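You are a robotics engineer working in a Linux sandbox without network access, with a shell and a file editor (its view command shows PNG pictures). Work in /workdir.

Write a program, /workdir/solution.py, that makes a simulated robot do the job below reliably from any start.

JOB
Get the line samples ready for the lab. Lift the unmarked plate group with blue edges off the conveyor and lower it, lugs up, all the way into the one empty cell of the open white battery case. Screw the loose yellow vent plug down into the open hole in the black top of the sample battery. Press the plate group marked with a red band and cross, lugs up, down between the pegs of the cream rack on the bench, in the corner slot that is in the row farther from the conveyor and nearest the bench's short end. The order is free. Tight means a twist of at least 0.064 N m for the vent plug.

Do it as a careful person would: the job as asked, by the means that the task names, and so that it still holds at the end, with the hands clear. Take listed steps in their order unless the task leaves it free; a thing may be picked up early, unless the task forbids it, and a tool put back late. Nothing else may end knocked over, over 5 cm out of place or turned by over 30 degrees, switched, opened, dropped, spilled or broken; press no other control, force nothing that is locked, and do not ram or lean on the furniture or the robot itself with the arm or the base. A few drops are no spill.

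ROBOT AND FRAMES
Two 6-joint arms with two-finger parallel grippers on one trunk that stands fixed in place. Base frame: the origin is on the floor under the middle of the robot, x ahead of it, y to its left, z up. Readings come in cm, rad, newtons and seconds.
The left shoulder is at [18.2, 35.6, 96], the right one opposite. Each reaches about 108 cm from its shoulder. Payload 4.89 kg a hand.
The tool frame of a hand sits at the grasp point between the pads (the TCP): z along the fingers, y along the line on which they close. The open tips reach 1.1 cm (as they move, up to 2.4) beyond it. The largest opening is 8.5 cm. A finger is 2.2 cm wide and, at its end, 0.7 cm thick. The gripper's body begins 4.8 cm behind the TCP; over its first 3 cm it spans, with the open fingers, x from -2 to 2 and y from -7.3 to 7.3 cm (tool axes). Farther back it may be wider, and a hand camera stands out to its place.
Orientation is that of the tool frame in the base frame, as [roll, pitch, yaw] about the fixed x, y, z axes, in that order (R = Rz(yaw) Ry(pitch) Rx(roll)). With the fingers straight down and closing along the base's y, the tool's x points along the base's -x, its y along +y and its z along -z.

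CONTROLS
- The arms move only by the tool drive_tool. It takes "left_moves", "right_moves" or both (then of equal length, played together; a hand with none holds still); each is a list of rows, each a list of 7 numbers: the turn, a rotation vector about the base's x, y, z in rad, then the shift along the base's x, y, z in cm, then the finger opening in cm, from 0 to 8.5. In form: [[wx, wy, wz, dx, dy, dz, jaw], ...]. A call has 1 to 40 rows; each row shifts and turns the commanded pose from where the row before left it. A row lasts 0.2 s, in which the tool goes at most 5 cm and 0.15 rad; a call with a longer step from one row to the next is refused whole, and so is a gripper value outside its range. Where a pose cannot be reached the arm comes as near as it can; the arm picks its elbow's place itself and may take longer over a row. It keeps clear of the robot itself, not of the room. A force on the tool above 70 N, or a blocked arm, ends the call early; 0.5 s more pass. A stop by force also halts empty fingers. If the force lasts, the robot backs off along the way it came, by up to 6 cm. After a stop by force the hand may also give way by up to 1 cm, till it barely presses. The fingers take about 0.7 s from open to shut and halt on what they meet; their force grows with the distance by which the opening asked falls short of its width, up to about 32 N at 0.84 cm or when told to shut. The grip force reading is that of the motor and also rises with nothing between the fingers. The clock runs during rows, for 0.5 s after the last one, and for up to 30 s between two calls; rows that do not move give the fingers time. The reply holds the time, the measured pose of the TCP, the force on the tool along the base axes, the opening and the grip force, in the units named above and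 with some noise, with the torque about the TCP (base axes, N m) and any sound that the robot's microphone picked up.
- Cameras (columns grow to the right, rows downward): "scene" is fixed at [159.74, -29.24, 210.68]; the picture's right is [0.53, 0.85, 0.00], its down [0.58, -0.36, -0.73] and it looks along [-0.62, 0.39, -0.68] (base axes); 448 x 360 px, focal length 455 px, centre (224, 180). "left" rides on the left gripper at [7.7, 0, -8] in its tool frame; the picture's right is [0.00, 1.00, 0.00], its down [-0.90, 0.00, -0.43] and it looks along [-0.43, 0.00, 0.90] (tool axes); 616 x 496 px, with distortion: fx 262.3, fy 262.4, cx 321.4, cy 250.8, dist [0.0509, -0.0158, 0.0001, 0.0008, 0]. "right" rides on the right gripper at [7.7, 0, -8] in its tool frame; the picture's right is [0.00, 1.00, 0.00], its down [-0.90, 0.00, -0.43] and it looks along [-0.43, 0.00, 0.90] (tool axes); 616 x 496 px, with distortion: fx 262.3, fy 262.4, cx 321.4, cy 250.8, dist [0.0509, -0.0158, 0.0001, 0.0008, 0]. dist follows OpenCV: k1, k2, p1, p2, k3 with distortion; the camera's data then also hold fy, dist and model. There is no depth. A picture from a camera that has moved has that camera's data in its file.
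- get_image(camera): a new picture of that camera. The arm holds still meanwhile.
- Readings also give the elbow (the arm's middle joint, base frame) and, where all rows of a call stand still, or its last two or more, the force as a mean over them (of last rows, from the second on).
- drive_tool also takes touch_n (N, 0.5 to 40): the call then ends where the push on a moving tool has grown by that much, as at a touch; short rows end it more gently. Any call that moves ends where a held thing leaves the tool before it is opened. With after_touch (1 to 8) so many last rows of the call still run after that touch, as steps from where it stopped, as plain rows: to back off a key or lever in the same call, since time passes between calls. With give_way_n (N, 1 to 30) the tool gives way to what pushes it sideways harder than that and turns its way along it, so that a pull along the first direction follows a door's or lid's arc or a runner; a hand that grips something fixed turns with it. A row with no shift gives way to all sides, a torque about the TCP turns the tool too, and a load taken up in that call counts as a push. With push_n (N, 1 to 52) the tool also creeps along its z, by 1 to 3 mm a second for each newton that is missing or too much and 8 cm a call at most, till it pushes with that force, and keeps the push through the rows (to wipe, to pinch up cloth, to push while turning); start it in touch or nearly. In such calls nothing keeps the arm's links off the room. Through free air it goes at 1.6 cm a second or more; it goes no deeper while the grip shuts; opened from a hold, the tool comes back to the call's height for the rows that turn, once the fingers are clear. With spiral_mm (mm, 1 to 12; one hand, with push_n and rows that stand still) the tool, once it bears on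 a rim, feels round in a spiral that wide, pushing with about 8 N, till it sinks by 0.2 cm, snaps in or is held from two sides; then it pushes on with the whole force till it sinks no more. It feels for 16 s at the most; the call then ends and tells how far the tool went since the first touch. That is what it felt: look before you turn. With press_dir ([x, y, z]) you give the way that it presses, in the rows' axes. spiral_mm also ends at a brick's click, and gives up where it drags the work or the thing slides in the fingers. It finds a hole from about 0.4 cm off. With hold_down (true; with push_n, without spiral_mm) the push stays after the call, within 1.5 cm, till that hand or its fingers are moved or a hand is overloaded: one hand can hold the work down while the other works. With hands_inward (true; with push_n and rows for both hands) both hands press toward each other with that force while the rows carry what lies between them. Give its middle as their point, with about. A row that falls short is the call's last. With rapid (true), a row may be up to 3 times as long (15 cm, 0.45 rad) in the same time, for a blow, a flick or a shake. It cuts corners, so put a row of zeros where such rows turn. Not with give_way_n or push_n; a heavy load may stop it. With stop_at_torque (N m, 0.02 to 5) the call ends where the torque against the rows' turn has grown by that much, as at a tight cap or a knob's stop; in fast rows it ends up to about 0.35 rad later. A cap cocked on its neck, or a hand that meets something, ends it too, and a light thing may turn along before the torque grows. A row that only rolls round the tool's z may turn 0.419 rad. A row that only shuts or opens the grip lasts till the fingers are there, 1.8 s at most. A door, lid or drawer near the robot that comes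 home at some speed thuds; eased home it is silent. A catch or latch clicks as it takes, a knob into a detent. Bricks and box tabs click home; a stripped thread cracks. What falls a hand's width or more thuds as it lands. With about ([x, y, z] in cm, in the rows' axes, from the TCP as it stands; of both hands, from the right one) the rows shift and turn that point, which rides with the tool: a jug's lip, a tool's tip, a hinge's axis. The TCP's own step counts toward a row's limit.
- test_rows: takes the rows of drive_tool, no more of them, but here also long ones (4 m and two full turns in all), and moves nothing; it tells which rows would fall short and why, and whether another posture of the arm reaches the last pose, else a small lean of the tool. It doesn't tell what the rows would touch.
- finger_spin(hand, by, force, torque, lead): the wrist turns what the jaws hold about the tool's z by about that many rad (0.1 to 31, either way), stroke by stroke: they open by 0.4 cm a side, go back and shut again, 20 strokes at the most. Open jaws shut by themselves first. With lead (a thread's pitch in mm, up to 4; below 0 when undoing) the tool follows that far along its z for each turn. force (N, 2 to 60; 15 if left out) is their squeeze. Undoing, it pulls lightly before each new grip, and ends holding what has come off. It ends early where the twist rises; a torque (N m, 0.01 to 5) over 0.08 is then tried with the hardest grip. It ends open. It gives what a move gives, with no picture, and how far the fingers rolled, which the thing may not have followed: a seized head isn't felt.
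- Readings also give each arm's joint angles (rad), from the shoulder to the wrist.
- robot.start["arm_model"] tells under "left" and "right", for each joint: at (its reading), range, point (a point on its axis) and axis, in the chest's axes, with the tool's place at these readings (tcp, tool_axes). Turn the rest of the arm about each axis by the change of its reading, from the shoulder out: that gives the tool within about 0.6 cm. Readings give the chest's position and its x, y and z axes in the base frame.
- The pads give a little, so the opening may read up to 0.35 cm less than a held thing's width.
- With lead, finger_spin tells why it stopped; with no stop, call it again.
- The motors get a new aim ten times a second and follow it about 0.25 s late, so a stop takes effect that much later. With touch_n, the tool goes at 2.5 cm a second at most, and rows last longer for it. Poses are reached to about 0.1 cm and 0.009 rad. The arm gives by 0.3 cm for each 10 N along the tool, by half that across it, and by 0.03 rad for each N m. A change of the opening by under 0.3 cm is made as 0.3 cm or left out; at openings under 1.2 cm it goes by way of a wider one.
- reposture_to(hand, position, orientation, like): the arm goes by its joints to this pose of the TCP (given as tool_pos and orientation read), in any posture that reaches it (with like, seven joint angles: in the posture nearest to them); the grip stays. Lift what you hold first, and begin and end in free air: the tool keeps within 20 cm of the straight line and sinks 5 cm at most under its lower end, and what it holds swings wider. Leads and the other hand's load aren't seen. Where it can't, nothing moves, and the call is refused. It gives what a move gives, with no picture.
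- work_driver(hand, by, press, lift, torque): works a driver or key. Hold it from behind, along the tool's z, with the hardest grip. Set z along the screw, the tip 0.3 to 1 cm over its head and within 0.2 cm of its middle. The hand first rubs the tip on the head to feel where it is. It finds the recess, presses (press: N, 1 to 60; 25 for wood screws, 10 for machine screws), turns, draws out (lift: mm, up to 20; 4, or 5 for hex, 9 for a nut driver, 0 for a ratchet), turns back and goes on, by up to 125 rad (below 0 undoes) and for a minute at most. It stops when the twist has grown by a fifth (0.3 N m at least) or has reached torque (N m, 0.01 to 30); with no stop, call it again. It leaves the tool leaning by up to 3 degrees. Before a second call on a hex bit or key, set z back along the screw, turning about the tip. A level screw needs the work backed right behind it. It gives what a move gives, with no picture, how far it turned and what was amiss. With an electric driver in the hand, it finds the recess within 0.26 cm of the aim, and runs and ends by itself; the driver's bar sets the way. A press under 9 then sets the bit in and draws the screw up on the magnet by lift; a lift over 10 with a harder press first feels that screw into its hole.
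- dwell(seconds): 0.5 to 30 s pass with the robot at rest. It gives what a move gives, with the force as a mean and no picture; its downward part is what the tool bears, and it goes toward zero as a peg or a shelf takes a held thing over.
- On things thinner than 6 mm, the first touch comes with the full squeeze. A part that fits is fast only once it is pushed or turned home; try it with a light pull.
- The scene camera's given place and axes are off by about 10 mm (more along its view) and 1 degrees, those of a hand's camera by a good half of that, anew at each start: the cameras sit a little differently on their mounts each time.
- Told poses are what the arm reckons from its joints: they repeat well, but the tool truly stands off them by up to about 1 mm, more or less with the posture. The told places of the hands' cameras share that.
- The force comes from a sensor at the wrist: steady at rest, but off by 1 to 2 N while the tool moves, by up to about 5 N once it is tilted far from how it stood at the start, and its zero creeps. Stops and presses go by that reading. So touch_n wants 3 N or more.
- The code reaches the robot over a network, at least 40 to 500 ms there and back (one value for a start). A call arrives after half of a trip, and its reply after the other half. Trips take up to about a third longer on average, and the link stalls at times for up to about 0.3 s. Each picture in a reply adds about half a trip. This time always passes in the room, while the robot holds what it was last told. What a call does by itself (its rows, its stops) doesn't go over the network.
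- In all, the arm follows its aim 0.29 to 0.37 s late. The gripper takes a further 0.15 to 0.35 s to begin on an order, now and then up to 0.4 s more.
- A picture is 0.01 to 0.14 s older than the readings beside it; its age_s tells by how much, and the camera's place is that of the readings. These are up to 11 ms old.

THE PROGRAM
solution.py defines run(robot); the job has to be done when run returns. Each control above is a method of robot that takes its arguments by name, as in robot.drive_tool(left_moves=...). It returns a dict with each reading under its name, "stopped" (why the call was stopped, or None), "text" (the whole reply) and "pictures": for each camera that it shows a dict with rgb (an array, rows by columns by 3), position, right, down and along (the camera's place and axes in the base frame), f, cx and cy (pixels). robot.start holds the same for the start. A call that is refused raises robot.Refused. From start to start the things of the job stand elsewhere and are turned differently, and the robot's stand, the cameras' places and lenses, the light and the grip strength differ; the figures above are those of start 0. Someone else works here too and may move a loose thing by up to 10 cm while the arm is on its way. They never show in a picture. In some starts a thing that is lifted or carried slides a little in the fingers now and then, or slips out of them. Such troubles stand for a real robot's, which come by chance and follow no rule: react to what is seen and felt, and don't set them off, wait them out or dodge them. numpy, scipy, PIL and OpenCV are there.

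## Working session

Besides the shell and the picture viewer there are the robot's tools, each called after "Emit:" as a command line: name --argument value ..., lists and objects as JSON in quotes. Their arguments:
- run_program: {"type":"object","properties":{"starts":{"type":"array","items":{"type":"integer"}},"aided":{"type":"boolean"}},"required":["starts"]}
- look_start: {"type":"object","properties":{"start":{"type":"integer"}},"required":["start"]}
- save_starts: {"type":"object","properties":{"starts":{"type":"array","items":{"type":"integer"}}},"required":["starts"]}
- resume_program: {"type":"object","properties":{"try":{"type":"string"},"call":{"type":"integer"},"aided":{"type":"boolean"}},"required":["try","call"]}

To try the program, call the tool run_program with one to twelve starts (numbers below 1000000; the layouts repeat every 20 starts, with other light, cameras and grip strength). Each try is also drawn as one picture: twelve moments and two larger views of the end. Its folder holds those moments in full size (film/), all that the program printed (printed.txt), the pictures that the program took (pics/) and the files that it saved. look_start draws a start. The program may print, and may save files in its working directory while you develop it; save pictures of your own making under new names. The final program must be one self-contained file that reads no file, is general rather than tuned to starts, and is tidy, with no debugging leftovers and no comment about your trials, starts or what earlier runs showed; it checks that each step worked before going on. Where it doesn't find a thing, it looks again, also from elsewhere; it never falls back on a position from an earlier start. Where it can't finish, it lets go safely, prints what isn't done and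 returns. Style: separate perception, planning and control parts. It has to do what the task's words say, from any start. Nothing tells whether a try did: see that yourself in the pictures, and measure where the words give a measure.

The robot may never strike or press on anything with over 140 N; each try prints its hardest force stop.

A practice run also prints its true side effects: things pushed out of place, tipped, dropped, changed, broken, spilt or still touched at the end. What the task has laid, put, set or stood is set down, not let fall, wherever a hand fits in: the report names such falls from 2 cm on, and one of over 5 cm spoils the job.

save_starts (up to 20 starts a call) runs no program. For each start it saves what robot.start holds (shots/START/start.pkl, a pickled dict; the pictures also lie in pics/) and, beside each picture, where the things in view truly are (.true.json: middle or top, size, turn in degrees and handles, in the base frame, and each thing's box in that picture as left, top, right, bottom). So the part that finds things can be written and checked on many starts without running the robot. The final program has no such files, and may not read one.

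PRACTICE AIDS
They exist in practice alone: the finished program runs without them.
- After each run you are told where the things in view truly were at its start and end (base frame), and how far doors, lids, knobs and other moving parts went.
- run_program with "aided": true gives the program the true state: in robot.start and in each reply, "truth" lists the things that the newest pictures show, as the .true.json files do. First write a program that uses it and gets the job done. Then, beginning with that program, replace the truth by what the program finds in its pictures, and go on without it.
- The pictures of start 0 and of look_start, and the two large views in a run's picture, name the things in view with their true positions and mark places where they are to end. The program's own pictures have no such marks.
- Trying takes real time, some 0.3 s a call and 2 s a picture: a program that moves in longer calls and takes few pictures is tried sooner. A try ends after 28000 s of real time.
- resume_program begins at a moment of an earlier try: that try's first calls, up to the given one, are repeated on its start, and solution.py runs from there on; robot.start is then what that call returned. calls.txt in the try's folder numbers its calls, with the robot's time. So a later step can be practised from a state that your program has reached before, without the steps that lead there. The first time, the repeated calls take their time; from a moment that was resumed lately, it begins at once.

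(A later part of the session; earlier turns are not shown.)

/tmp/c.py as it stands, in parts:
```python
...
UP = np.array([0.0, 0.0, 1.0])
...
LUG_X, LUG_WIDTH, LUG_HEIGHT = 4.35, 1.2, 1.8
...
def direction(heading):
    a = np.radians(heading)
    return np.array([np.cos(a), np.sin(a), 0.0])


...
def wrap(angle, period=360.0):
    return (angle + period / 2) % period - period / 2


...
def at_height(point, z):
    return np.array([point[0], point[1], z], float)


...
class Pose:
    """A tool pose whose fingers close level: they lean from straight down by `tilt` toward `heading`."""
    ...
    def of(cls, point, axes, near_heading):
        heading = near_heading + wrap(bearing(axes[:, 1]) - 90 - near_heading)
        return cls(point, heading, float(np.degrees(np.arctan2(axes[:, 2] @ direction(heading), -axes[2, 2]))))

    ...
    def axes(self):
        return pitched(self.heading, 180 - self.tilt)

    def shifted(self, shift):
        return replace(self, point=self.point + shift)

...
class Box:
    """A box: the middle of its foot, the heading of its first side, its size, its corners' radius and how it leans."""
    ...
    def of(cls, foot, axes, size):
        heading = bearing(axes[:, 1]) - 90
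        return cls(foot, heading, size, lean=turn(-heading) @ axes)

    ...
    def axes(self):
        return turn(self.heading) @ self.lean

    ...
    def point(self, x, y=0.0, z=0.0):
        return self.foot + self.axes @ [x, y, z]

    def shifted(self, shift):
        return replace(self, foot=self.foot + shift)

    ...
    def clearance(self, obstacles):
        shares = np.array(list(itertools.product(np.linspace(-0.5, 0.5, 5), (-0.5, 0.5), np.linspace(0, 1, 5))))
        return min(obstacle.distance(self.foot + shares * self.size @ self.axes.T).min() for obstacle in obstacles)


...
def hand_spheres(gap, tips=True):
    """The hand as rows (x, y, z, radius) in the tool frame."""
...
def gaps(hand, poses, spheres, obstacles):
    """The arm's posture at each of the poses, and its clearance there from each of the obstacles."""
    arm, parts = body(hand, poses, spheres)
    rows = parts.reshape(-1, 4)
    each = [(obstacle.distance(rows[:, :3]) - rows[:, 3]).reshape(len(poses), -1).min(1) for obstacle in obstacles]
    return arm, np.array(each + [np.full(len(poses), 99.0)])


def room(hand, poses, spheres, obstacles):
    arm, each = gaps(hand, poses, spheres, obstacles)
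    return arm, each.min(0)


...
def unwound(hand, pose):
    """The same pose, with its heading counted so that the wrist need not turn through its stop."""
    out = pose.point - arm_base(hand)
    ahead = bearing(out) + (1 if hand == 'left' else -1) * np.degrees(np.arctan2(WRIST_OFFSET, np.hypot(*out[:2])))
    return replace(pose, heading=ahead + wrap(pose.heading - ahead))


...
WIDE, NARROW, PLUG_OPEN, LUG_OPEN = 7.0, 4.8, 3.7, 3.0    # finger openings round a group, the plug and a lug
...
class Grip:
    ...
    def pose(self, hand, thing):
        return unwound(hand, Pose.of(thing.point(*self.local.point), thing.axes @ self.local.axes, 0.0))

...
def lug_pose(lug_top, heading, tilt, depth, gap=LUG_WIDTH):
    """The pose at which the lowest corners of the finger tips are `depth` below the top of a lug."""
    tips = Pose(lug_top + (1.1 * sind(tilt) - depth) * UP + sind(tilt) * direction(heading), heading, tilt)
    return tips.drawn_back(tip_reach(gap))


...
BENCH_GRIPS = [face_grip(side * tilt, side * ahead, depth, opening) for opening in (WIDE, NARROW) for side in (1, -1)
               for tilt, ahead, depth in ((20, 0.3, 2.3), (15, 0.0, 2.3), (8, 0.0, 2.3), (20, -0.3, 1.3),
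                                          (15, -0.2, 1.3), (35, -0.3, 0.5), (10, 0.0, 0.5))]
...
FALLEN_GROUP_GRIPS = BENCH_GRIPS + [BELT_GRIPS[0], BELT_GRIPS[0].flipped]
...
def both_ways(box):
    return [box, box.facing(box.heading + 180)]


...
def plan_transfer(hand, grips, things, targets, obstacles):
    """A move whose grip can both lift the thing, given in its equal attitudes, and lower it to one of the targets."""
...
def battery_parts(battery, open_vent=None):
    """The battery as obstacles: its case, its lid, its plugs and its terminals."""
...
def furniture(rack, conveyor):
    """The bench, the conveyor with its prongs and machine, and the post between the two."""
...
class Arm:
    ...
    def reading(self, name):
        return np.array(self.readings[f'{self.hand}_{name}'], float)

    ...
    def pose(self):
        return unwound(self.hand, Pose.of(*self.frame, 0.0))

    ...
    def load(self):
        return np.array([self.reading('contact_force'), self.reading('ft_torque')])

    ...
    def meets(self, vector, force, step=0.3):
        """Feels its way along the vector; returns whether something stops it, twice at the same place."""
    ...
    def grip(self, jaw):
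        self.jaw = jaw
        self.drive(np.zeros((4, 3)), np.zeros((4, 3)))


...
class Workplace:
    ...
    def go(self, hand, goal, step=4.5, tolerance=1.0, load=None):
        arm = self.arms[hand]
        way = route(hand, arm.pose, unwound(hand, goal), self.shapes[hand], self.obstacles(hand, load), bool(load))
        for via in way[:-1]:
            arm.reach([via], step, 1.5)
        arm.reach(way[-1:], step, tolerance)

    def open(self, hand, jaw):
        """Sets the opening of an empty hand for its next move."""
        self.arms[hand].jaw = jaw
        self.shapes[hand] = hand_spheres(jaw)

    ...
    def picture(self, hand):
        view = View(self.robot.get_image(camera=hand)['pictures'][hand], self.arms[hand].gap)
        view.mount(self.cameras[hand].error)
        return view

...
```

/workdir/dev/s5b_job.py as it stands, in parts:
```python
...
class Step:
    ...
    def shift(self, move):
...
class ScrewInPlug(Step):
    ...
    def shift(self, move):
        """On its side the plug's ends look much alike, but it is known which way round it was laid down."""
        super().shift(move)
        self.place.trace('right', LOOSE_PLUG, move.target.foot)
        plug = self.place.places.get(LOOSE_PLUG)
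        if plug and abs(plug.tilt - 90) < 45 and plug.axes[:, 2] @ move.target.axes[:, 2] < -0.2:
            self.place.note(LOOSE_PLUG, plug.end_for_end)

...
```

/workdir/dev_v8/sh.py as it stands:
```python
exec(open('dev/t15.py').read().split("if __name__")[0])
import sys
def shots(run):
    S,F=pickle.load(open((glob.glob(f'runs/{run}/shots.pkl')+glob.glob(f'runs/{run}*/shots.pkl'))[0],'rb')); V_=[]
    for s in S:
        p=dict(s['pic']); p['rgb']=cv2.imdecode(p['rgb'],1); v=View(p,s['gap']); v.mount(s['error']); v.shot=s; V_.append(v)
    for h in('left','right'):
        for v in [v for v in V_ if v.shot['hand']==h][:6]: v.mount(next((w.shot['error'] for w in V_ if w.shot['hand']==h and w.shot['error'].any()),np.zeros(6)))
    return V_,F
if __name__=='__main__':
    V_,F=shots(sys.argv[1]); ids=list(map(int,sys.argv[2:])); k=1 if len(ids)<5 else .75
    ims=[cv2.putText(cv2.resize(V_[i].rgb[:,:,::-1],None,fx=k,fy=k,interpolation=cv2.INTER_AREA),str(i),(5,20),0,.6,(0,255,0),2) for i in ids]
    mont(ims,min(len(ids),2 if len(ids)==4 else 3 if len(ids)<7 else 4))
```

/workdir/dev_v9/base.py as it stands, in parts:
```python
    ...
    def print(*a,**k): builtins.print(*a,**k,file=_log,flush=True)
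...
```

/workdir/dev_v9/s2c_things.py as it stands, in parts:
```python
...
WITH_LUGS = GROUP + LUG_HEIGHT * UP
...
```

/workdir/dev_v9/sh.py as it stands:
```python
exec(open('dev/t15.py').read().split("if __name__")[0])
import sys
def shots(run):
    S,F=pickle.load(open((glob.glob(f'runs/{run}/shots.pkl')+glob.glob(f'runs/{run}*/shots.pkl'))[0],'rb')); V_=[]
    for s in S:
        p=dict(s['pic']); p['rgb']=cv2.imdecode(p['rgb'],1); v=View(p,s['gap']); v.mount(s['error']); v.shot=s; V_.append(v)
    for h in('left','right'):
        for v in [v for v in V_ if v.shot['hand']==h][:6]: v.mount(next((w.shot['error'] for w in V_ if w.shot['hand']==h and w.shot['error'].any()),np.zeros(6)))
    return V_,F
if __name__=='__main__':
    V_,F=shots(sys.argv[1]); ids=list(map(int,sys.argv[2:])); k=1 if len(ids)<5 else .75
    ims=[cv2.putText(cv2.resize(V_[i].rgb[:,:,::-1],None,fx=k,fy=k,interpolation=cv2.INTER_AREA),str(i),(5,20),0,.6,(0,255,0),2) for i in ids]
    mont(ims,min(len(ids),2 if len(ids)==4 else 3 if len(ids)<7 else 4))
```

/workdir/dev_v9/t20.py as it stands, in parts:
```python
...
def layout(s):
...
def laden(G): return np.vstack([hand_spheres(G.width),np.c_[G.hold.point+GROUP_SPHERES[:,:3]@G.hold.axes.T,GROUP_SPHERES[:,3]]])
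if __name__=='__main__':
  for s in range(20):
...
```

```bash
cd /workdir; cat dev/data.py | head -30; python dev/t20.py; grep "refit/fit" runs/046_start175/log.txt | sed 's/  */ /g' | cut -c1-120; grep "refit/fit" runs/036_start109/log.txt | sed 's/  */ /g' | cut -c1-120
```

```text
import glob,pickle,os,time
exec(''.join(open(f).read() for f in sorted(glob.glob('dev/s[123]*.py'))))
np.set_printoptions(precision=2,suppress=True,linewidth=200)
U=direction(45); V=direction(135)
RUNS=sorted(r.split('/')[1] for r in glob.glob('runs/01[89]_*/shots.pkl'))
def load(run,calib=True):
    S=pickle.load(open(f'runs/{run}/shots.pkl','rb')); W={'left':{},'right':{}}; T={}; plugs=set()
    for s in S:
        p=dict(s['pic']); p['rgb']=cv2.imdecode(p['rgb'],1); v=View(p,s['gap']); v.shot=s; W[s['hand']][s['name']]=v
        for t in s['truth']:
            T[t['name']]=t
            if t['name']=='vent plug': plugs.add(tuple(t['centre']))
    T['plugs']=np.array(sorted(plugs,key=lambda c:c[2]))
    f=f'v/cal_{run}.pkl'
    if not os.path.exists(f):
        E={}
        for h in W:
            c=Camera()
            for n,v in W[h].items():
                c.add(v)
                if n=='s5': c.calibrate(); E[h,'survey']=c.error.copy()
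            c.calibrate(); E[h]=c.error
        pickle.dump(E,open(f,'wb'))
    E=pickle.load(open(f,'rb'))
    for h in W:
        for v in W[h].values(): v.mount(E[h] if calib is True else E[h,calib])
    T['E']=E
    red=at_height(T['red-crossed plate group']['centre'],90); T['red']=Box(red,45,GROUP)
    T['blue']=Box(at_height(T['plate group']['centre'],92),45,GROUP); T['case']=Box(at_height(T['empty battery case']['centre'],90),45,CASE)
    b=T['dry sample battery']; T['bat']=Box(at_height(b['centre'],90),b['yaw']+90,BATTERY); T['slot']=np.array(T['fourth rack slot']['top'])
0 2.0/-0.6 (45, 20, 2.3, 7.0, 45) [(55, -8, 105, 44), (78, 6, 115, 44)] t15 pick 77 42..-27 1.0s
1 5.1/-0.6 (45, 20, 2.3, 7.0, 45) [(44, -6, 115, 44), (72, -7, 123, 44)] t0 pick 123 47..-22 11.9s
2 5.1/-0.6 (45, 20, 2.3, 7.0, 45) [(70, -14, 105, 44), (70, -14, 111, 44)] t5 pick 53 42..-27 0.8s
3 7.5/-0.6 (45, 20, 2.3, 7.0, 45) [(37, -12, 105, 45), (67, 6, 111, 45)] t0 pick 121 62..-7 1.5s
4 3.1/-0.6 (45, -15, 2.3, 7.0, 225) [(55, -8, 105, -135), (65, -1, 105, -135), (76, 5, 111, -135)] t5 pick 73 39..-30 0.7s
5 5.1/-0.6 (45, 20, 2.3, 7.0, 45) [(49, -5, 105, 44), (74, -1, 111, 44)] t35 pick 23 18..-31 0.8s
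6 6.4/-0.6 (45, 20, 2.3, 7.0, 45) [(46, -5, 105, 44), (53, -11, 111, 44)] t5 pick 127 58..-11 1.0s
7 3.5/-0.6 (45, 20, 2.3, 7.0, 45) [(74, -17, 105, 45), (74, -17, 111, 45)] t0 pick 79 39..-30 drag t56 0.9s
8 7.5/-0.6 (45, 20, 2.3, 7.0, 45) [(42, -2, 105, 45), (48, -9, 111, 45)] t20 pick 101 60..-9 1.4s
9 3.5/-0.6 (45, 20, 2.3, 7.0, 45) [(50, -9, 115, 45), (76, -10, 127, 45)] t25 pick 9 15..-54 drag t56 7.6s
10 5.1/-0.6 (45, 20, 2.3, 7.0, 45) [(56, -9, 105, 44), (77, 5, 111, 44)] t0 pick 113 56..-13 0.8s
11 5.1/-0.6 (45, 20, 2.3, 7.0, 45) [(70, -14, 105, 44), (70, -14, 111, 44)] t0 pick 123 48..-21 0.8s
12 3.5/-0.6 (45, 20, 2.3, 7.0, 45) [(74, -17, 105, 45), (74, -17, 111, 45)] t15 pick 79 29..-40 drag t56 0.9s
13 6.4/-0.6 (45, 20, 2.3, 7.0, 45) [(67, -10, 105, 44), (67, -10, 111, 44)] t0 pick 27 36..-33 0.8s
14 5.1/-0.6 (45, 20, 2.3, 7.0, 45) [(57, -14, 105, 44), (70, -14, 111, 44)] t0 pick 123 49..-20 0.9s
15 5.1/-0.6 (225, -20, 2.3, 7.0, 225) [(42, -12, 105, -135), (72, -7, 127, -135), (79, 2, 115, -135)] t20 pick 63 55..-14 5.1s
16 5.1/-0.6 (45, 20, 2.3, 7.0, 45) [(70, -14, 105, 44), (70, -14, 111, 44)] t15 pick 43 31..-38 1.0s
17 6.4/-0.6 (45, 20, 2.3, 7.0, 45) [(50, 2, 115, 44), (69, -4, 127, 44)] t0 pick 47 63..-6 12.3s
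18 3.5/-0.6 (45, 20, 2.3, 7.0, 45) [(74, -17, 105, 45), (74, -17, 111, 45)] t0 pick 89 45..-24 drag t50 1.0s
19 6.4/-0.6 (45, 20, 2.3, 7.0, 45) [(53, -6, 105, 44), (70, 2, 111, 44)] t10 pick 57 35..-34 0.7s
 fit refit/fit [12, 13] [ 71.11 -24.35 90. ] -114.3 pitch -0.0 moved [0.02 0.1 0. ] 0.61/0.54/430 
 fit refit/fit [14, 15] [62.96 -4.95 90. ] 0.0 pitch -0.0 moved [ 0.04 -0.08 0. ] 0.91/0.91/48 
 fit refit/fit [22, 23] [ 71.1 -24.36 90. ] -114.2 pitch -0.0 moved [ 0.02 -0. 0. ] 0.64/0.56/415 
 fit refit/fit [24, 25] [69.39 -6.35 90. ] 0.0 pitch -0.0 moved [ 0.04 -0.04 0. ] 0.86/0.86/48 
 fit refit/fit [32, 33] [ 56.68 -13.68 90. ] 0.0 pitch -0.0 moved [ 0.04 -0.04 0. ] 0.85/0.85/48 
 fit refit/fit [36, 37] [ 71.1 -24.36 90. ] -114.2 pitch -0.0 moved [0. 0. 0.] 0.69/0.66/415 
 fit refit/fit [38, 39] [97.89 -2.09 90. ] 45.4 pitch -0.0 moved [-0.04 -0.02 0. ] 0.58/0.36/270 
 fit refit/fit [40, 41] [42.26 -3.01 90. ] 45.5 pitch -0.0 moved [ 0.08 -0.08 0. ] 0.70/0.64/284 
 fit refit/fit [48, 49] [77.25 0.84 90.88] 43.5 pitch 0.3 moved [ 0.05 -0. -0.09] 0.68/0.59/355 
 fit refit/fit [50, 51] [68.35 13.21 90. ] 45.0 pitch -0.0 moved [0.06 0.1 0. ] 0.81/0.55/526 
 fit refit/fit [52, 53] [107.51 54.07 92. ] 45.3 pitch -0.0 moved [-0.12 0. 0. ] 0.79/0.75/298 
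 fit refit/fit [58, 59] [68.32 13.18 90. ] 45.0 pitch -0.0 moved [-0.04 -0. 0. ] 0.87/0.75/518 
 fit refit/fit [60, 61] [77.24 0.9 90.96] 43.5 pitch -0.2 moved [0.03 0. 0.09] 0.65/0.55/356 
 fit refit/fit [62, 63] [77.23 0.86 90.93] 43.4 pitch 0.0 moved [-0.04 -0. -0.03] 0.66/0.55/356 grep: runs/036_start109/log.txt: No such file or directory
```

```bash
cd /workdir; cat > dev/t51.py <<'E'
exec(open('dev/t20.py').read().split("if __name__")[0])
import matplotlib; matplotlib.use('Agg')
E
python dev/t51.py 2>&1 | tail -1; cat > dev/t51.py <<'E'
exec(open('dev/t20.py').read().split("if __name__")[0])
tiles=[]
for s in (1,9,15,17,0,4):
    L=layout(s); F=furniture(L['rack'],L['blue'])
    obs=F+[L['case'],L['rack']]+battery_parts(L['bat'])
    m=plan_transfer('right',BENCH_GRIPS,both_ways(L['red']),both_ways(L['slot']),obs); G=m.grip
    a=G.pose('right',m.thing).shifted(4*UP); b=G.pose('right',m.target).shifted(8.8*UP)
    row=[]
    for z in (a.point[2],b.point[2],115):
        xs,ys=np.arange(30,100,1.),np.arange(-35,25,1.)
        P=[replace(a,point=np.array([x,y,z])) for y in ys for x in xs]
        arm,c=room('right',P,laden(G),obs); c=np.where(arm.slack>.1,c,-9).reshape(len(ys),len(xs))
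        im=np.zeros((*c.shape,3),np.uint8); im[c>0]=(0,0,160); im[c>.8]=(0,160,255); im[c>1.5]=(0,255,255); im[c>2.5]=(0,200,0)
        for p in (a,b): im[int(p.point[1]+35.5),int(p.point[0]-29.5)]=255
        im=cv2.resize(im[::-1],None,fx=3,fy=3,interpolation=0); cv2.putText(im,'%d z%.0f'%(s,z),(2,14),0,.5,(255,255,255)); row.append(im)
    tiles.append(np.hstack(row))
cv2.imwrite('v/a.png',np.vstack([np.hstack(tiles[i:i+2]) for i in (0,2,4)]))
E
python dev/t51.py
```

```text
ModuleNotFoundError: No module named 'matplotlib'
```

View /workdir/v/a.png

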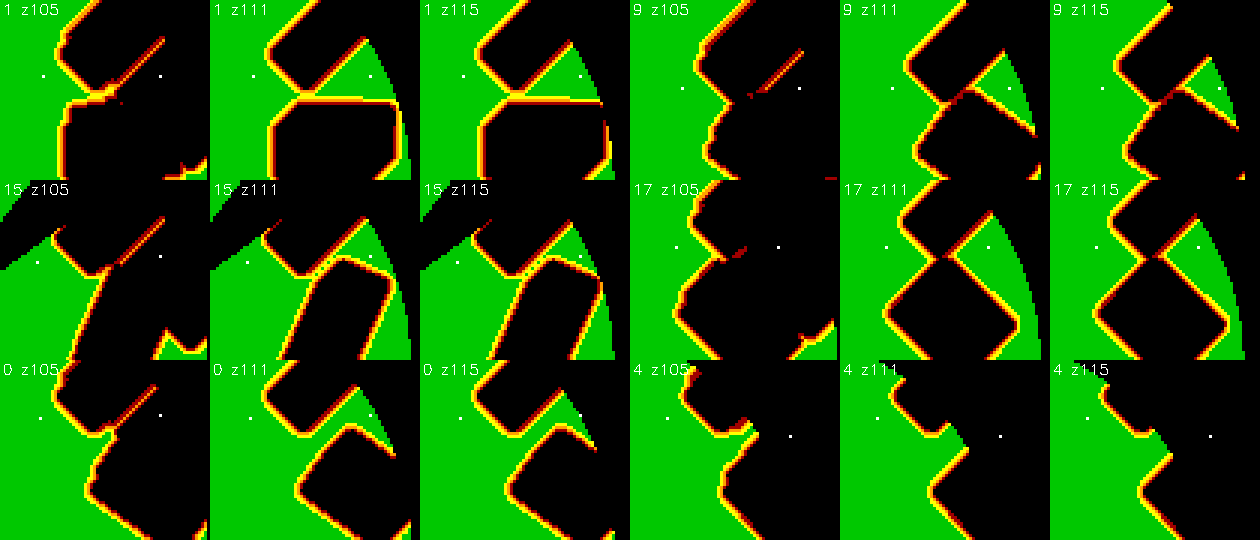

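```bash
cd /workdir; cat > dev/t52.py <<'E'
exec(open('dev/t20.py').read().split("if __name__")[0])
L=layout(15); F=furniture(L['rack'],L['blue']); print(L['rack'],L['slot'],L['case'],L['bat'])
obs=F+[L['case'],L['rack']]+battery_parts(L['bat'])
g=Box(np.array([77.25,.84,90.88]),43.5,WITH_LUGS)
print('in rack frame',(g.foot-L['rack'].foot)@L['rack'].axes,(L['slot'].foot-L['rack'].foot)@L['rack'].axes)
for G in FALLEN_GROUP_GRIPS:
    o=[]
    for b in both_ways(g)+both_ways(L['slot']):
        poses=[G.pose('right',b).shifted(z*UP) for z in range(0,9,2)]
        arm,each=gaps('right',poses,hand_spheres(G.opening),obs); o.append('%5.1f/%5.1f #%d'%(arm.slack.min(),each.min(),each.min(1).argmin()))
    print(G.local.tilt,G.local.heading,G.opening,round(13.3-G.local.point[2],1),*o,sep='\t')
E
python dev/t52.py; sed -n 1,60p dev/s2c_things.py
```

```text
Box(foot=array([97.88, -2.11, 90.  ]), heading=45, size=array([36.4, 31.2,  5.6]), rounding=0.0, lean=array([[1., 0., 0.],
       [0., 1., 0.],
       [0., 0., 1.]])) Box(foot=array([82.68, -1.41, 90.8 ]), heading=45, size=array([11.8,  3.8, 15.1]), rounding=0.0, lean=array([[1., 0., 0.],
       [0., 1., 0.],
       [0., 0., 1.]])) Box(foot=array([68.4, 13.3, 90. ]), heading=45, size=array([27.7, 12.9, 16. ]), rounding=0.0, lean=array([[1., 0., 0.],
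       [0., 1., 0.],
       [0., 0., 1.]])) Box(foot=array([ 71.1, -24.3,  90. ]), heading=246.0, size=array([28.4, 13.7, 19.7]), rounding=0.0, lean=array([[1., 0., 0.],
       [0., 1., 0.],
       [0., 0., 1.]]))
in rack frame [-12.5   16.68   0.88] [-10.25  11.25   0.8 ]
20	0	7.0	2.3	  8.9/  0.5 #8	 -8.1/  1.7 #5	  5.4/ -0.4 #8	-11.2/  4.4 #6
15	0	7.0	2.3	  6.9/  1.0 #8	 -6.3/  1.7 #5	  3.5/  0.4 #8	 -9.4/  4.4 #6
8	0	7.0	2.3	  3.8/  1.7 #5	 -3.3/  1.7 #5	  0.5/  1.9 #8	 -6.5/  4.5 #6
20	0	7.0	1.3	  8.9/  0.9 #8	 -9.1/  1.8 #5	  5.5/ -0.0 #8	-12.1/  5.4 #6
15	0	7.0	1.3	  6.6/  1.6 #8	 -6.9/  1.7 #5	  3.3/  1.1 #8	-10.0/  5.4 #6
35	0	7.0	0.5	 14.9/  0.6 #8	-15.2/  1.8 #5	 11.3/ -2.3 #8	-18.2/  6.2 #6
10	0	7.0	0.5	  3.8/  1.8 #5	 -5.0/  1.8 #5	  0.5/  2.5 #15	 -8.1/  6.3 #6
-20	0	7.0	2.3	 -8.1/  1.7 #5	  8.9/  1.7 #5	-11.2/  4.4 #6	  5.4/  3.5 #8
-15	0	7.0	2.3	 -6.3/  1.7 #5	  6.9/  1.7 #5	 -9.4/  4.4 #6	  3.5/  4.1 #8
-8	0	7.0	2.3	 -3.3/  1.7 #5	  3.8/  1.7 #5	 -6.5/  4.5 #6	  0.5/  4.5 #6
-20	0	7.0	1.3	 -9.1/  1.8 #5	  8.9/  1.7 #5	-12.1/  5.4 #6	  5.5/  3.5 #8
-15	0	7.0	1.3	 -6.9/  1.7 #5	  6.6/  1.7 #5	-10.0/  5.4 #6	  3.3/  4.4 #8
-35	0	7.0	0.5	-15.2/  1.8 #5	 14.9/  1.5 #8	-18.2/  6.2 #6	 11.3/  1.5 #8
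-10	0	7.0	0.5	 -5.0/  1.8 #5	  3.8/  1.8 #5	 -8.1/  6.3 #6	  0.5/  5.9 #8
20	0	4.8	2.3	  8.9/  0.5 #8	 -8.1/  2.3 #5	  5.4/ -0.4 #8	-11.2/  3.9 #6
15	0	4.8	2.3	  6.9/  1.0 #8	 -6.3/  2.3 #5	  3.5/  0.4 #8	 -9.4/  3.9 #6
8	0	4.8	2.3	  3.8/  2.1 #8	 -3.3/  2.3 #5	  0.5/  1.9 #8	 -6.5/  4.0 #6
20	0	4.8	1.3	  8.9/  0.9 #8	 -9.1/  2.6 #5	  5.5/ -0.0 #8	-12.1/  4.9 #6
15	0	4.8	1.3	  6.6/  1.6 #8	 -6.9/  2.6 #5	  3.3/  1.1 #8	-10.0/  4.9 #6
35	0	4.8	0.5	 14.9/  0.6 #8	-15.2/  2.7 #5	 11.3/ -2.3 #8	-18.2/  5.8 #6
10	0	4.8	0.5	  3.8/  2.8 #5	 -5.0/  2.8 #5	  0.5/  2.5 #15	 -8.1/  5.8 #6
-20	0	4.8	2.3	 -8.1/  2.3 #5	  8.9/  2.2 #5	-11.2/  3.9 #6	  5.4/  3.5 #8
-15	0	4.8	2.3	 -6.3/  2.3 #5	  6.9/  2.2 #5	 -9.4/  3.9 #6	  3.5/  3.9 #6
-8	0	4.8	2.3	 -3.3/  2.3 #5	  3.8/  2.3 #5	 -6.5/  4.0 #6	  0.5/  4.0 #6
-20	0	4.8	1.3	 -9.1/  2.6 #5	  8.9/  2.5 #5	-12.1/  4.9 #6	  5.5/  3.5 #8
-15	0	4.8	1.3	 -6.9/  2.6 #5	  6.6/  2.5 #5	-10.0/  4.9 #6	  3.3/  4.4 #8
-35	0	4.8	0.5	-15.2/  2.7 #5	 14.9/  1.5 #8	-18.2/  5.8 #6	 11.3/  1.5 #8
-10	0	4.8	0.5	 -5.0/  2.8 #5	  3.8/  2.8 #5	 -8.1/  5.8 #6	  0.5/  5.8 #6
50	0	7.0	0.6	 21.0/ -1.1 #16	-20.8/  1.8 #5	 17.2/ -3.0 #7	-23.7/  4.3 #15
-50	180	7.0	0.6	 21.0/ -1.1 #16	-20.8/  1.8 #5	 17.2/ -1.5 #16	-23.7/  4.3 #15
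# ======================================================================================================
# Perception: the things of the job
# ======================================================================================================

CELL_X = (np.arange(CELLS) - (CELLS - 1) / 2) * PITCH
VENT_Y = 2.27
SLOTS = [(x, y) for x in (-10.25, 10.25) for y in (-11.25, -3.75, 3.75, 11.25)]
END, SIDE = np.eye(3)[:2]


def pegs_of(slot):
    """The pegs round a slot of the rack, as (x, y, length, width)."""
    x, y = slot
    at_faces = [(x + a, y + b, 1.4, 0.6) for a in (-3.5, 3.5) for b in (-2.45, 2.45)]
    return at_faces + [(x + a, y, 0.6, 2.2) for a in (-6.5, 6.5)]


def upright(first, second):
    return first[2] == second[2] == 0


def upper(first, second):
    return first[2] + second[2] > 0


def upper_without(face):
    return lambda first, second: upper(first, second) and not (first + second) @ face


def rim_edges(normal, offsets, half):
    """The tops of thin white walls: lines when seen from above, steps at their far side when seen at a slant."""
    out, up = cosd(30) * normal, sind(30) * UP
    walls = [(x * normal + CASE[2] * UP - half, x * normal + CASE[2] * UP + half) for x in offsets]
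    return [edges('light', [(a, b, normal, out + up, out - up) for a, b in walls], line_width=0.9),
            edges('light', [(a + 0.14 * k * normal, b + 0.14 * k * normal, -k * normal - UP, UP, k * out + up)
                            for a, b in walls for k in (-1, 1)])]


PEGS = [peg for slot in SLOTS for peg in pegs_of(slot)]
SEPARATORS = mirrored([((5.85, 1.55, 0.5), (5.85, 1.55, 13), -END - SIDE, END, SIDE),
                       ((5.85, 1.55, 0.5), (5.85, 1.55, 13), -END - SIDE, 0.7 * (END + SIDE), END),
                       ((5.5, 1.6, 0.5), (5.5, 1.6, 12), END - SIDE, END, -SIDE),
                       ((5.9, 0, 0.4), (5.9, 1.5, 0.4), UP, END, -UP),
                       ((5.8, 0, 13.6), (5.8, 1.5, 13.6), -UP, END, UP),
                       ((0, 1.5, 13.6), (3.4, 1.5, 13.6), -UP - SIDE, UP, SIDE),
                       ((0, 1.5, 13.6), (3.4, 1.5, 13.6), -UP - SIDE, SIDE, UP),
                       ((0, 1.8, 12.8), (5.2, 1.8, 12.8), UP - SIDE, SIDE, -SIDE)])
SEAMS = [((5.85 * x, y, 1), (5.85 * x, y, 12.8), SIDE, x * END, -x * END)
         for x in (-1, 1) for y in 0.68 * np.arange(-2, 3)]
PLATES = box_outline((-5.35, -1.9, 0), (5.35, 1.9, 12.3), lambda a, b: (a[1] or b[1]) and not upper(a, b))
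CROSSES = mirrored([((-4, 1.85, 1.95), (4, 1.85, 10.05), UP, SIDE, -SIDE)])
BLUE_GROUP_MODEL = [edges('violet', SEPARATORS, 0.4), edges('violet', SEAMS, 1.0, 0.34)]
RED_GROUP_MODEL = [edges('violet', SEPARATORS, 0.8), edges('dark', PLATES, 0.8), edges('red', CROSSES, 1.0, 0.9),
                   edges('red', painted(rectangle(2.5, 3.5, GROUP[2])), 0.2)]
CASE_MODEL = rim_edges(END, np.r_[CELL_X - PITCH / 2, CELL_X[-1] + PITCH / 2] * 1.005, 6.1 * SIDE)
CASE_MODEL += rim_edges(SIDE, (-6.3, 6.3), 13.5 * END)
RACK_MODEL = [edges('dark', [side for x, y, a, b in pegs_of(slot) for side in box_outline(
    (x - a / 2, y - b / 2, RACK_PLATE + 0.2), (x + a / 2, y + b / 2, RACK_PLATE + 3.6), upright)], 1.6)
    for slot in SLOTS]
PLUG_MODEL = [edges('yellow', cylinder_outline(0, 0, PLUG_RADIUS, PLUG_HEIGHT - 0.15))]
```

```bash
cd /workdir; cat > dev/t53.py <<'E'
exec(open('dev/t20.py').read().split("if __name__")[0])
def last_fit(run,k):
    S,Fi=pickle.load(open(f'runs/{run}/shots.pkl','rb'))
    f=[f for f in Fi if f['views']==k and 'refit' in f['who']][-1]
    return Box.of(f['fit'][0],f['fit'][1],WITH_LUGS)
for run,k,s in (('046_start175',[48,49],15),('046_start172',[60,61],12)):
    g=last_fit(run,k); L=layout(s); print(g.foot,g.middle,g.heading,g.tilt,g.axes,g.bottom, 'rack frame',(g.middle-L['rack'].foot)@L['rack'].axes,L['rack'].axes.T@g.axes, g.clearance([L['case']]),g.clearance([L['rack']]))
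E
python dev/t53.py; python dev/sh.py 046_start175 43 44 45 46 48 49
```

```text
[77.25  0.84 90.88] [74.84  3.43 97.55] 43.67464961480954 27.906057020320194 [[ 0.73 -0.61 -0.32]
 [ 0.69  0.64  0.34]
 [-0.01 -0.47  0.88]] 89.95341063660199 rack frame [-12.37  20.21   7.55] [[ 1.    0.02  0.02]
 [-0.03  0.88  0.47]
 [-0.01 -0.47  0.88]] -0.27861532581729076 -0.7505609604930985
[87.37 -4.08 96.99] [ 90.51 -10.94  97.27] -22.75459111327318 87.89241940277414 [[ 0.91  0.02  0.42]
 [ 0.41  0.05 -0.91]
 [-0.04  1.    0.04]] 94.86175699197067 rack frame [-11.46   3.92   7.27] [[ 0.94  0.05 -0.35]
 [-0.35  0.02 -0.94]
 [-0.04  1.    0.04]] 12.133752925022627 -0.7382430080293343
```

View /workdir/v/a.png

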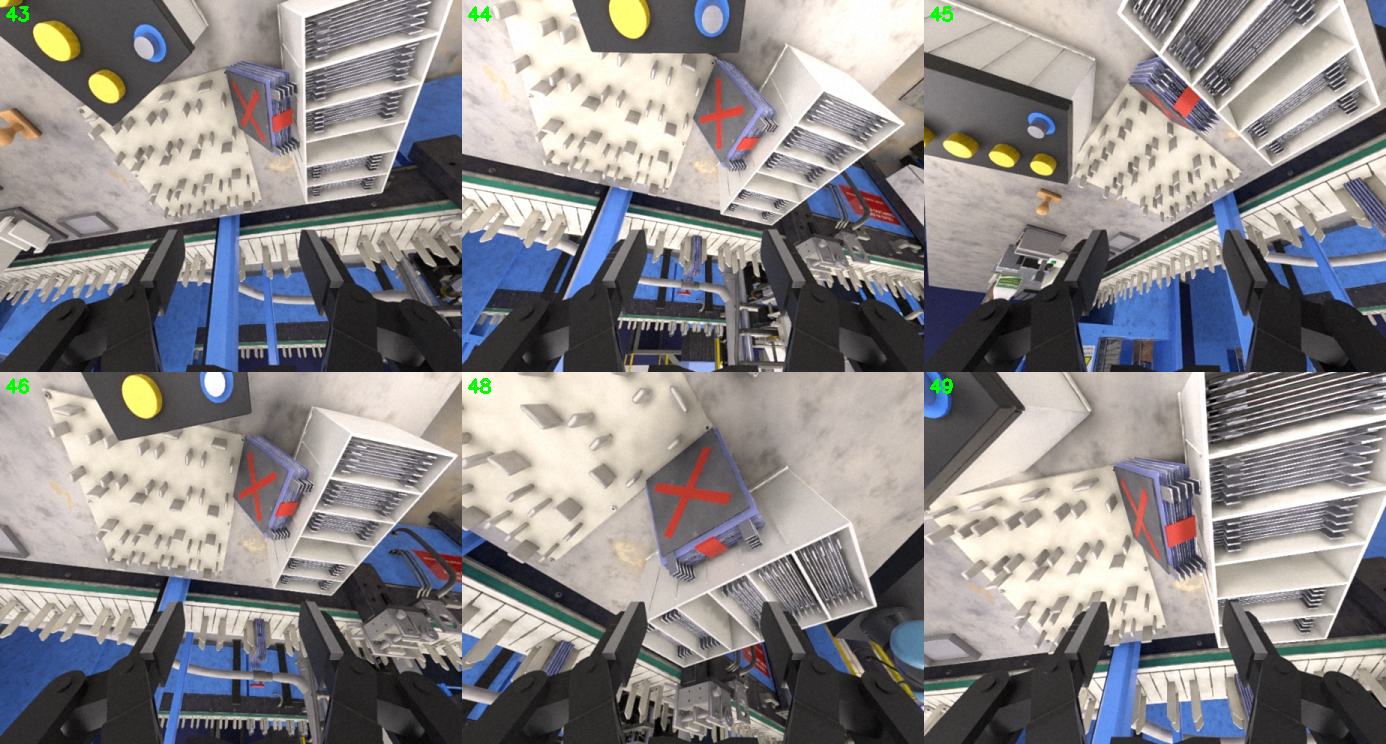

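```bash
cd /workdir; cat > dev/x7.py <<'E'

def _r(robot):
    place = Workplace(robot); a=place.arms['right']
    def tru():
        place.picture('right'); T=[t for t in _st['truth'] if t['name'].startswith('red-cr')]
        return T[0] if T else None
    place.go('right',Pose(np.array([45.,-3,130]),45,0)); t=tru()
    g=Box(at_height(t['centre'],90),45,WITH_LUGS)
    for depth,tilt in ((1.3,0),(1.3,30)):
        P=unwound('right',lug_pose(g.point(-LUG_X,0,WITH_LUGS[2]),-45,tilt,depth))
        place.open('right',LUG_OPEN); place.go('right',P.shifted(3*UP),tolerance=.1); a.meets(-3*UP,6); a.grip(0)
        for dz in (1,1,2,2):
            a.shift(dz*UP,.7); t=tru(); print(depth,tilt,'up',dz,a.gap,a.reading('gripper_force'),a.load.round(2).tolist(),t and (t['centre'],t['yaw'],t['tilt']))
        a.shift(8*direction(-45),1.5); t=tru(); print('side',a.gap,t and (t['centre'],t['yaw'],t['tilt']))
        a.shift(8*direction(135),1.5); t=tru(); print('back',a.gap,t and (t['centre'],t['yaw'],t['tilt']))
        a.meets(-7*UP,14,.5); a.grip(LUG_OPEN); a.shift(4*UP); t=tru(); print('down',t and (t['centre'],t['yaw'],t['tilt']))
        if not t or t['tilt']>5: break
        g=Box(at_height(t['centre'],90),45+wrap(t['yaw']-45,90),WITH_LUGS)
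E
cat dev/b.sh; dev/b.sh dev/x7.py; for r in runs/04[26]_*; do echo $r $(grep "work/take/grip" $r/log.txt | head -1 | awk '{print $NF}'); done
```

```text
#!/bin/bash
cd /workdir; cat dev/s[1-5]*.py dev/dbg.py $@ > solution.py; python -m pyflakes solution.py 2>/dev/null | head; python -c "import ast;ast.parse(open('solution.py').read())"
runs/042_start160 21.2
runs/042_start161 40.5
runs/042_start162 24.0
runs/042_start163 40.3
runs/042_start164 24.7
runs/042_start165 20.6
runs/042_start166 34.3
runs/042_start167 22.1
runs/042_start168 34.8
runs/042_start169 33.3
runs/042_start170 37.5
runs/042_start171 29.2
runs/046_start172 39.7
runs/046_start173 21.4
runs/046_start174 38.0
runs/046_start175 43.9
runs/046_start176 30.0
runs/046_start177 30.3
runs/046_start178 38.4
runs/046_start179 43.3
runs/046_start180 43.9
runs/046_start181 25.4
runs/046_start182 23.2
runs/046_start183 27.4
```

Emit:
run_program --starts '[165,171,175]' --aided true

```text
start 165: the program crashed; ended at 20 s after 11 calls; force stops 0; side effects: none; picture: runs/047_start165/film.png
truly, at the start (base frame, cm): plate group middle [107.5, 54.1, 99.5], turned 45.0 degrees; dry sample battery middle [94.6, -35.5, 99.6], turned 54.0 degrees; red-crossed plate group middle [49.1, 3.9, 97.5], turned 45.0 degrees; fourth rack slot top [82.7, -1.4, 90.8], turned 45.0 degrees
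truly, at the end (base frame, cm): plate group middle [107.5, 54.1, 99.5], turned 45.0 degrees; dry sample battery middle [94.6, -35.5, 99.6], turned 54.0 degrees; red-crossed plate group middle [45.9, 0.6, 97.5], turned 45.0 degrees; fourth rack slot top [82.7, -1.4, 90.8], turned 45.0 degrees; vent plug middle [62.9, -5.0, 90.8], turned 45.0 degrees; white plate group middle [67.3, 12.1, 97.9], turned 135.0 degrees; white plate group middle [70.5, 15.3, 97.9], turned 135.0 degrees; white plate group middle [73.7, 18.5, 97.9], turned 135.0 degrees; empty battery case middle [75.3, 20.1, 98.0], turned 135.0 degrees; white plate group middle [80.1, 24.9, 97.9], turned 135.0 degrees
truly, parts that move: top bench drawer slides from 0 (shut) to 380 (open) mm: 0 at the start, 0 to 0 on the way, 0 at the end
1.3 0 up 1 1.24 20.4 [[0.6, 0.8, -10.8], [-0.24, 0.2, 0.0]] ([48.8, 3.5, 97.9], 45.0, 4)
1.3 0 up 1 1.32 20.6 [[0.0, 0.3, -10.4], [-0.1, 0.08, 0.0]] ([48.1, 2.8, 98.5], 45.0, 11)
Traceback (most recent call last):
  File "solution.py", line 2156, in run
    try: _r(robot)
         ~~^^^^^^^
  File "solution.py", line 2174, in _r
    a.shift(dz*UP,.7); t=tru(); print(depth,tilt,'up',dz,a.gap,a.reading('gripper_force'),a.load.round(2).tolist(),t and (t['centre'],t['yaw'],t['tilt']))
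    ~~~~~~~^^^^^^^^^^
  File "solution.py", line 1428, in shift
    return self.drive(np.zeros((count, 3)), np.tile(vector / count, (count, 1)), **options)
           ~~~~~~~~~~^^^^^^^^^^^^^^^^^^^^^^^^^^^^^^^^^^^^^^^^^^^^^^^^^^^^^^^^^^^^^^^^^^^^^^
  File "solution.py", line 1403, in drive
    raise Trouble(f'the {self.hand} hand {stopped}')
<run_path>.Trouble: the right hand stopped in row 3 (right hand): the held thing left the tool; the commanded pose is now the measured one

start 171: the program crashed; ended at 17 s after 10 calls; force stops 0; side effects: none; picture: runs/047_start171/film.png
truly, at the start (base frame, cm): plate group middle [107.5, 54.1, 99.5], turned 45.0 degrees; dry sample battery middle [82.9, -34.9, 99.6], turned -136.0 degrees; red-crossed plate group middle [43.7, -1.6, 97.5], turned 45.0 degrees; fourth rack slot top [82.7, -1.4, 90.8], turned 45.0 degrees; tamper foot middle [77.6, 83.0, 110.5], slid to -0.0 (shut 0.0, open 2.8)
truly, at the end (base frame, cm): plate group middle [107.5, 54.1, 99.5], turned 45.0 degrees; dry sample battery middle [82.9, -34.9, 99.6], turned -136.0 degrees; red-crossed plate group middle [39.7, -5.4, 97.7], turned 45.0 degrees; fourth rack slot top [82.7, -1.4, 90.8], turned 45.0 degrees; white plate group middle [61.9, 6.7, 97.9], turned 135.0 degrees; vent plug middle [62.9, -5.0, 90.8], turned 45.0 degrees; white plate group middle [65.1, 9.9, 97.9], turned 135.0 degrees; white plate group middle [68.3, 13.1, 97.9], turned 135.0 degrees; empty battery case middle [69.9, 14.7, 98.0], turned 135.0 degrees; white plate group middle [74.7, 19.5, 97.9], turned 135.0 degrees; tamper foot middle [77.6, 83.0, 110.5], slid to -0.0 (shut 0.0, open 2.8)
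truly, parts that move: tamper foot slides from 0 (shut) to 28 (open) mm: -0 at the start, -0 to -0 on the way, -0 at the end
1.3 0 up 1 1.25 30.0 [[-1.1, 0.3, -10.4], [-0.26, 0.08, 0.01]] ([43.3, -2.0, 97.8], 45.0, 3)
1.3 0 up 1 1.36 29.8 [[-0.8, -0.3, -11.3], [-0.14, 0.08, 0.0]] ([42.5, -2.8, 98.6], 45.0, 12)
Traceback (most recent call last):
  File "solution.py", line 2156, in run
    try: _r(robot)
         ~~^^^^^^^
  File "solution.py", line 2174, in _r
    a.shift(dz*UP,.7); t=tru(); print(depth,tilt,'up',dz,a.gap,a.reading('gripper_force'),a.load.round(2).tolist(),t and (t['centre'],t['yaw'],t['tilt']))
    ~~~~~~~^^^^^^^^^^
  File "solution.py", line 1428, in shift
    return self.drive(np.zeros((count, 3)), np.tile(vector / count, (count, 1)), **options)
           ~~~~~~~~~~^^^^^^^^^^^^^^^^^^^^^^^^^^^^^^^^^^^^^^^^^^^^^^^^^^^^^^^^^^^^^^^^^^^^^^
  File "solution.py", line 1403, in drive
    raise Trouble(f'the {self.hand} hand {stopped}')
<run_path>.Trouble: the right hand stopped in row 3 (right hand): the held thing left the tool; the commanded pose is now the measured one

start 175: the program crashed; ended at 15 s after 8 calls; force stops 0; side effects: none; picture: runs/047_start175/film.png
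truly, at the start (base frame, cm): plate group middle [107.5, 54.1, 99.5], turned 45.0 degrees; dry sample battery middle [71.1, -24.3, 99.6], turned 156.0 degrees; red-crossed plate group middle [42.2, -3.0, 97.5], turned 45.0 degrees; fourth rack slot top [82.7, -1.4, 90.8], turned 45.0 degrees; vent plug middle [70.3, -31.5, 108.2], turned 156.0 degrees; vent plug middle [72.2, -27.3, 108.2], turned 156.0 degrees; vent plug middle [68.5, -35.6, 108.2], turned 156.0 degrees; vent plug middle [74.1, -23.2, 108.2], turned 156.0 degrees; vent plug middle [75.9, -19.0, 108.2], turned 156.0 degrees; white plate group middle [60.4, 5.2, 97.9], turned 135.0 degrees; vent plug middle [62.9, -5.0, 90.8], turned 45.0 degrees; white plate group middle [63.6, 8.4, 97.9], turned 135.0 degrees
truly, at the end (base frame, cm): plate group middle [107.5, 54.1, 99.5], turned 45.0 degrees; dry sample battery middle [71.1, -24.3, 99.6], turned 156.0 degrees; red-crossed plate group middle [41.4, -3.9, 97.5], turned 45.0 degrees; fourth rack slot top [82.7, -1.4, 90.8], turned 45.0 degrees; white plate group middle [60.4, 5.2, 97.9], turned 135.0 degrees; vent plug middle [62.9, -5.0, 90.8], turned 45.0 degrees; white plate group middle [63.6, 8.4, 97.9], turned 135.0 degrees; white plate group middle [66.8, 11.6, 97.9], turned 135.0 degrees; empty battery case middle [68.4, 13.2, 98.0], turned 135.0 degrees; vent plug middle [74.1, -23.2, 108.2], turned 156.0 degrees; vent plug middle [75.9, -19.0, 108.2], turned 156.0 degrees; vent plug middle [72.2, -27.3, 108.2], turned 156.0 degrees; vent plug middle [70.3, -31.5, 108.2], turned 156.0 degrees; vent plug middle [68.5, -35.6, 108.2], turned 156.0 degrees; white plate group middle [73.2, 18.0, 97.9], turned 135.0 degrees
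1.3 0 up 1 1.2 44.6 [[0.7, 0.6, -11.9], [-0.45, 0.43, -0.02]] ([42.0, -3.3, 98.1], 45.0, 2)
Traceback (most recent call last):
  File "solution.py", line 2156, in run
    try: _r(robot)
         ~~^^^^^^^
  File "solution.py", line 2174, in _r
    a.shift(dz*UP,.7); t=tru(); print(depth,tilt,'up',dz,a.gap,a.reading('gripper_force'),a.load.round(2).tolist(),t and (t['centre'],t['yaw'],t['tilt']))
    ~~~~~~~^^^^^^^^^^
  File "solution.py", line 1428, in shift
    return self.drive(np.zeros((count, 3)), np.tile(vector / count, (count, 1)), **options)
           ~~~~~~~~~~^^^^^^^^^^^^^^^^^^^^^^^^^^^^^^^^^^^^^^^^^^^^^^^^^^^^^^^^^^^^^^^^^^^^^^
  File "solution.py", line 1403, in drive
    raise Trouble(f'the {self.hand} hand {stopped}')
<run_path>.Trouble: the right hand stopped in row 2 (right hand): the held thing left the tool; the commanded pose is now the measured one
```

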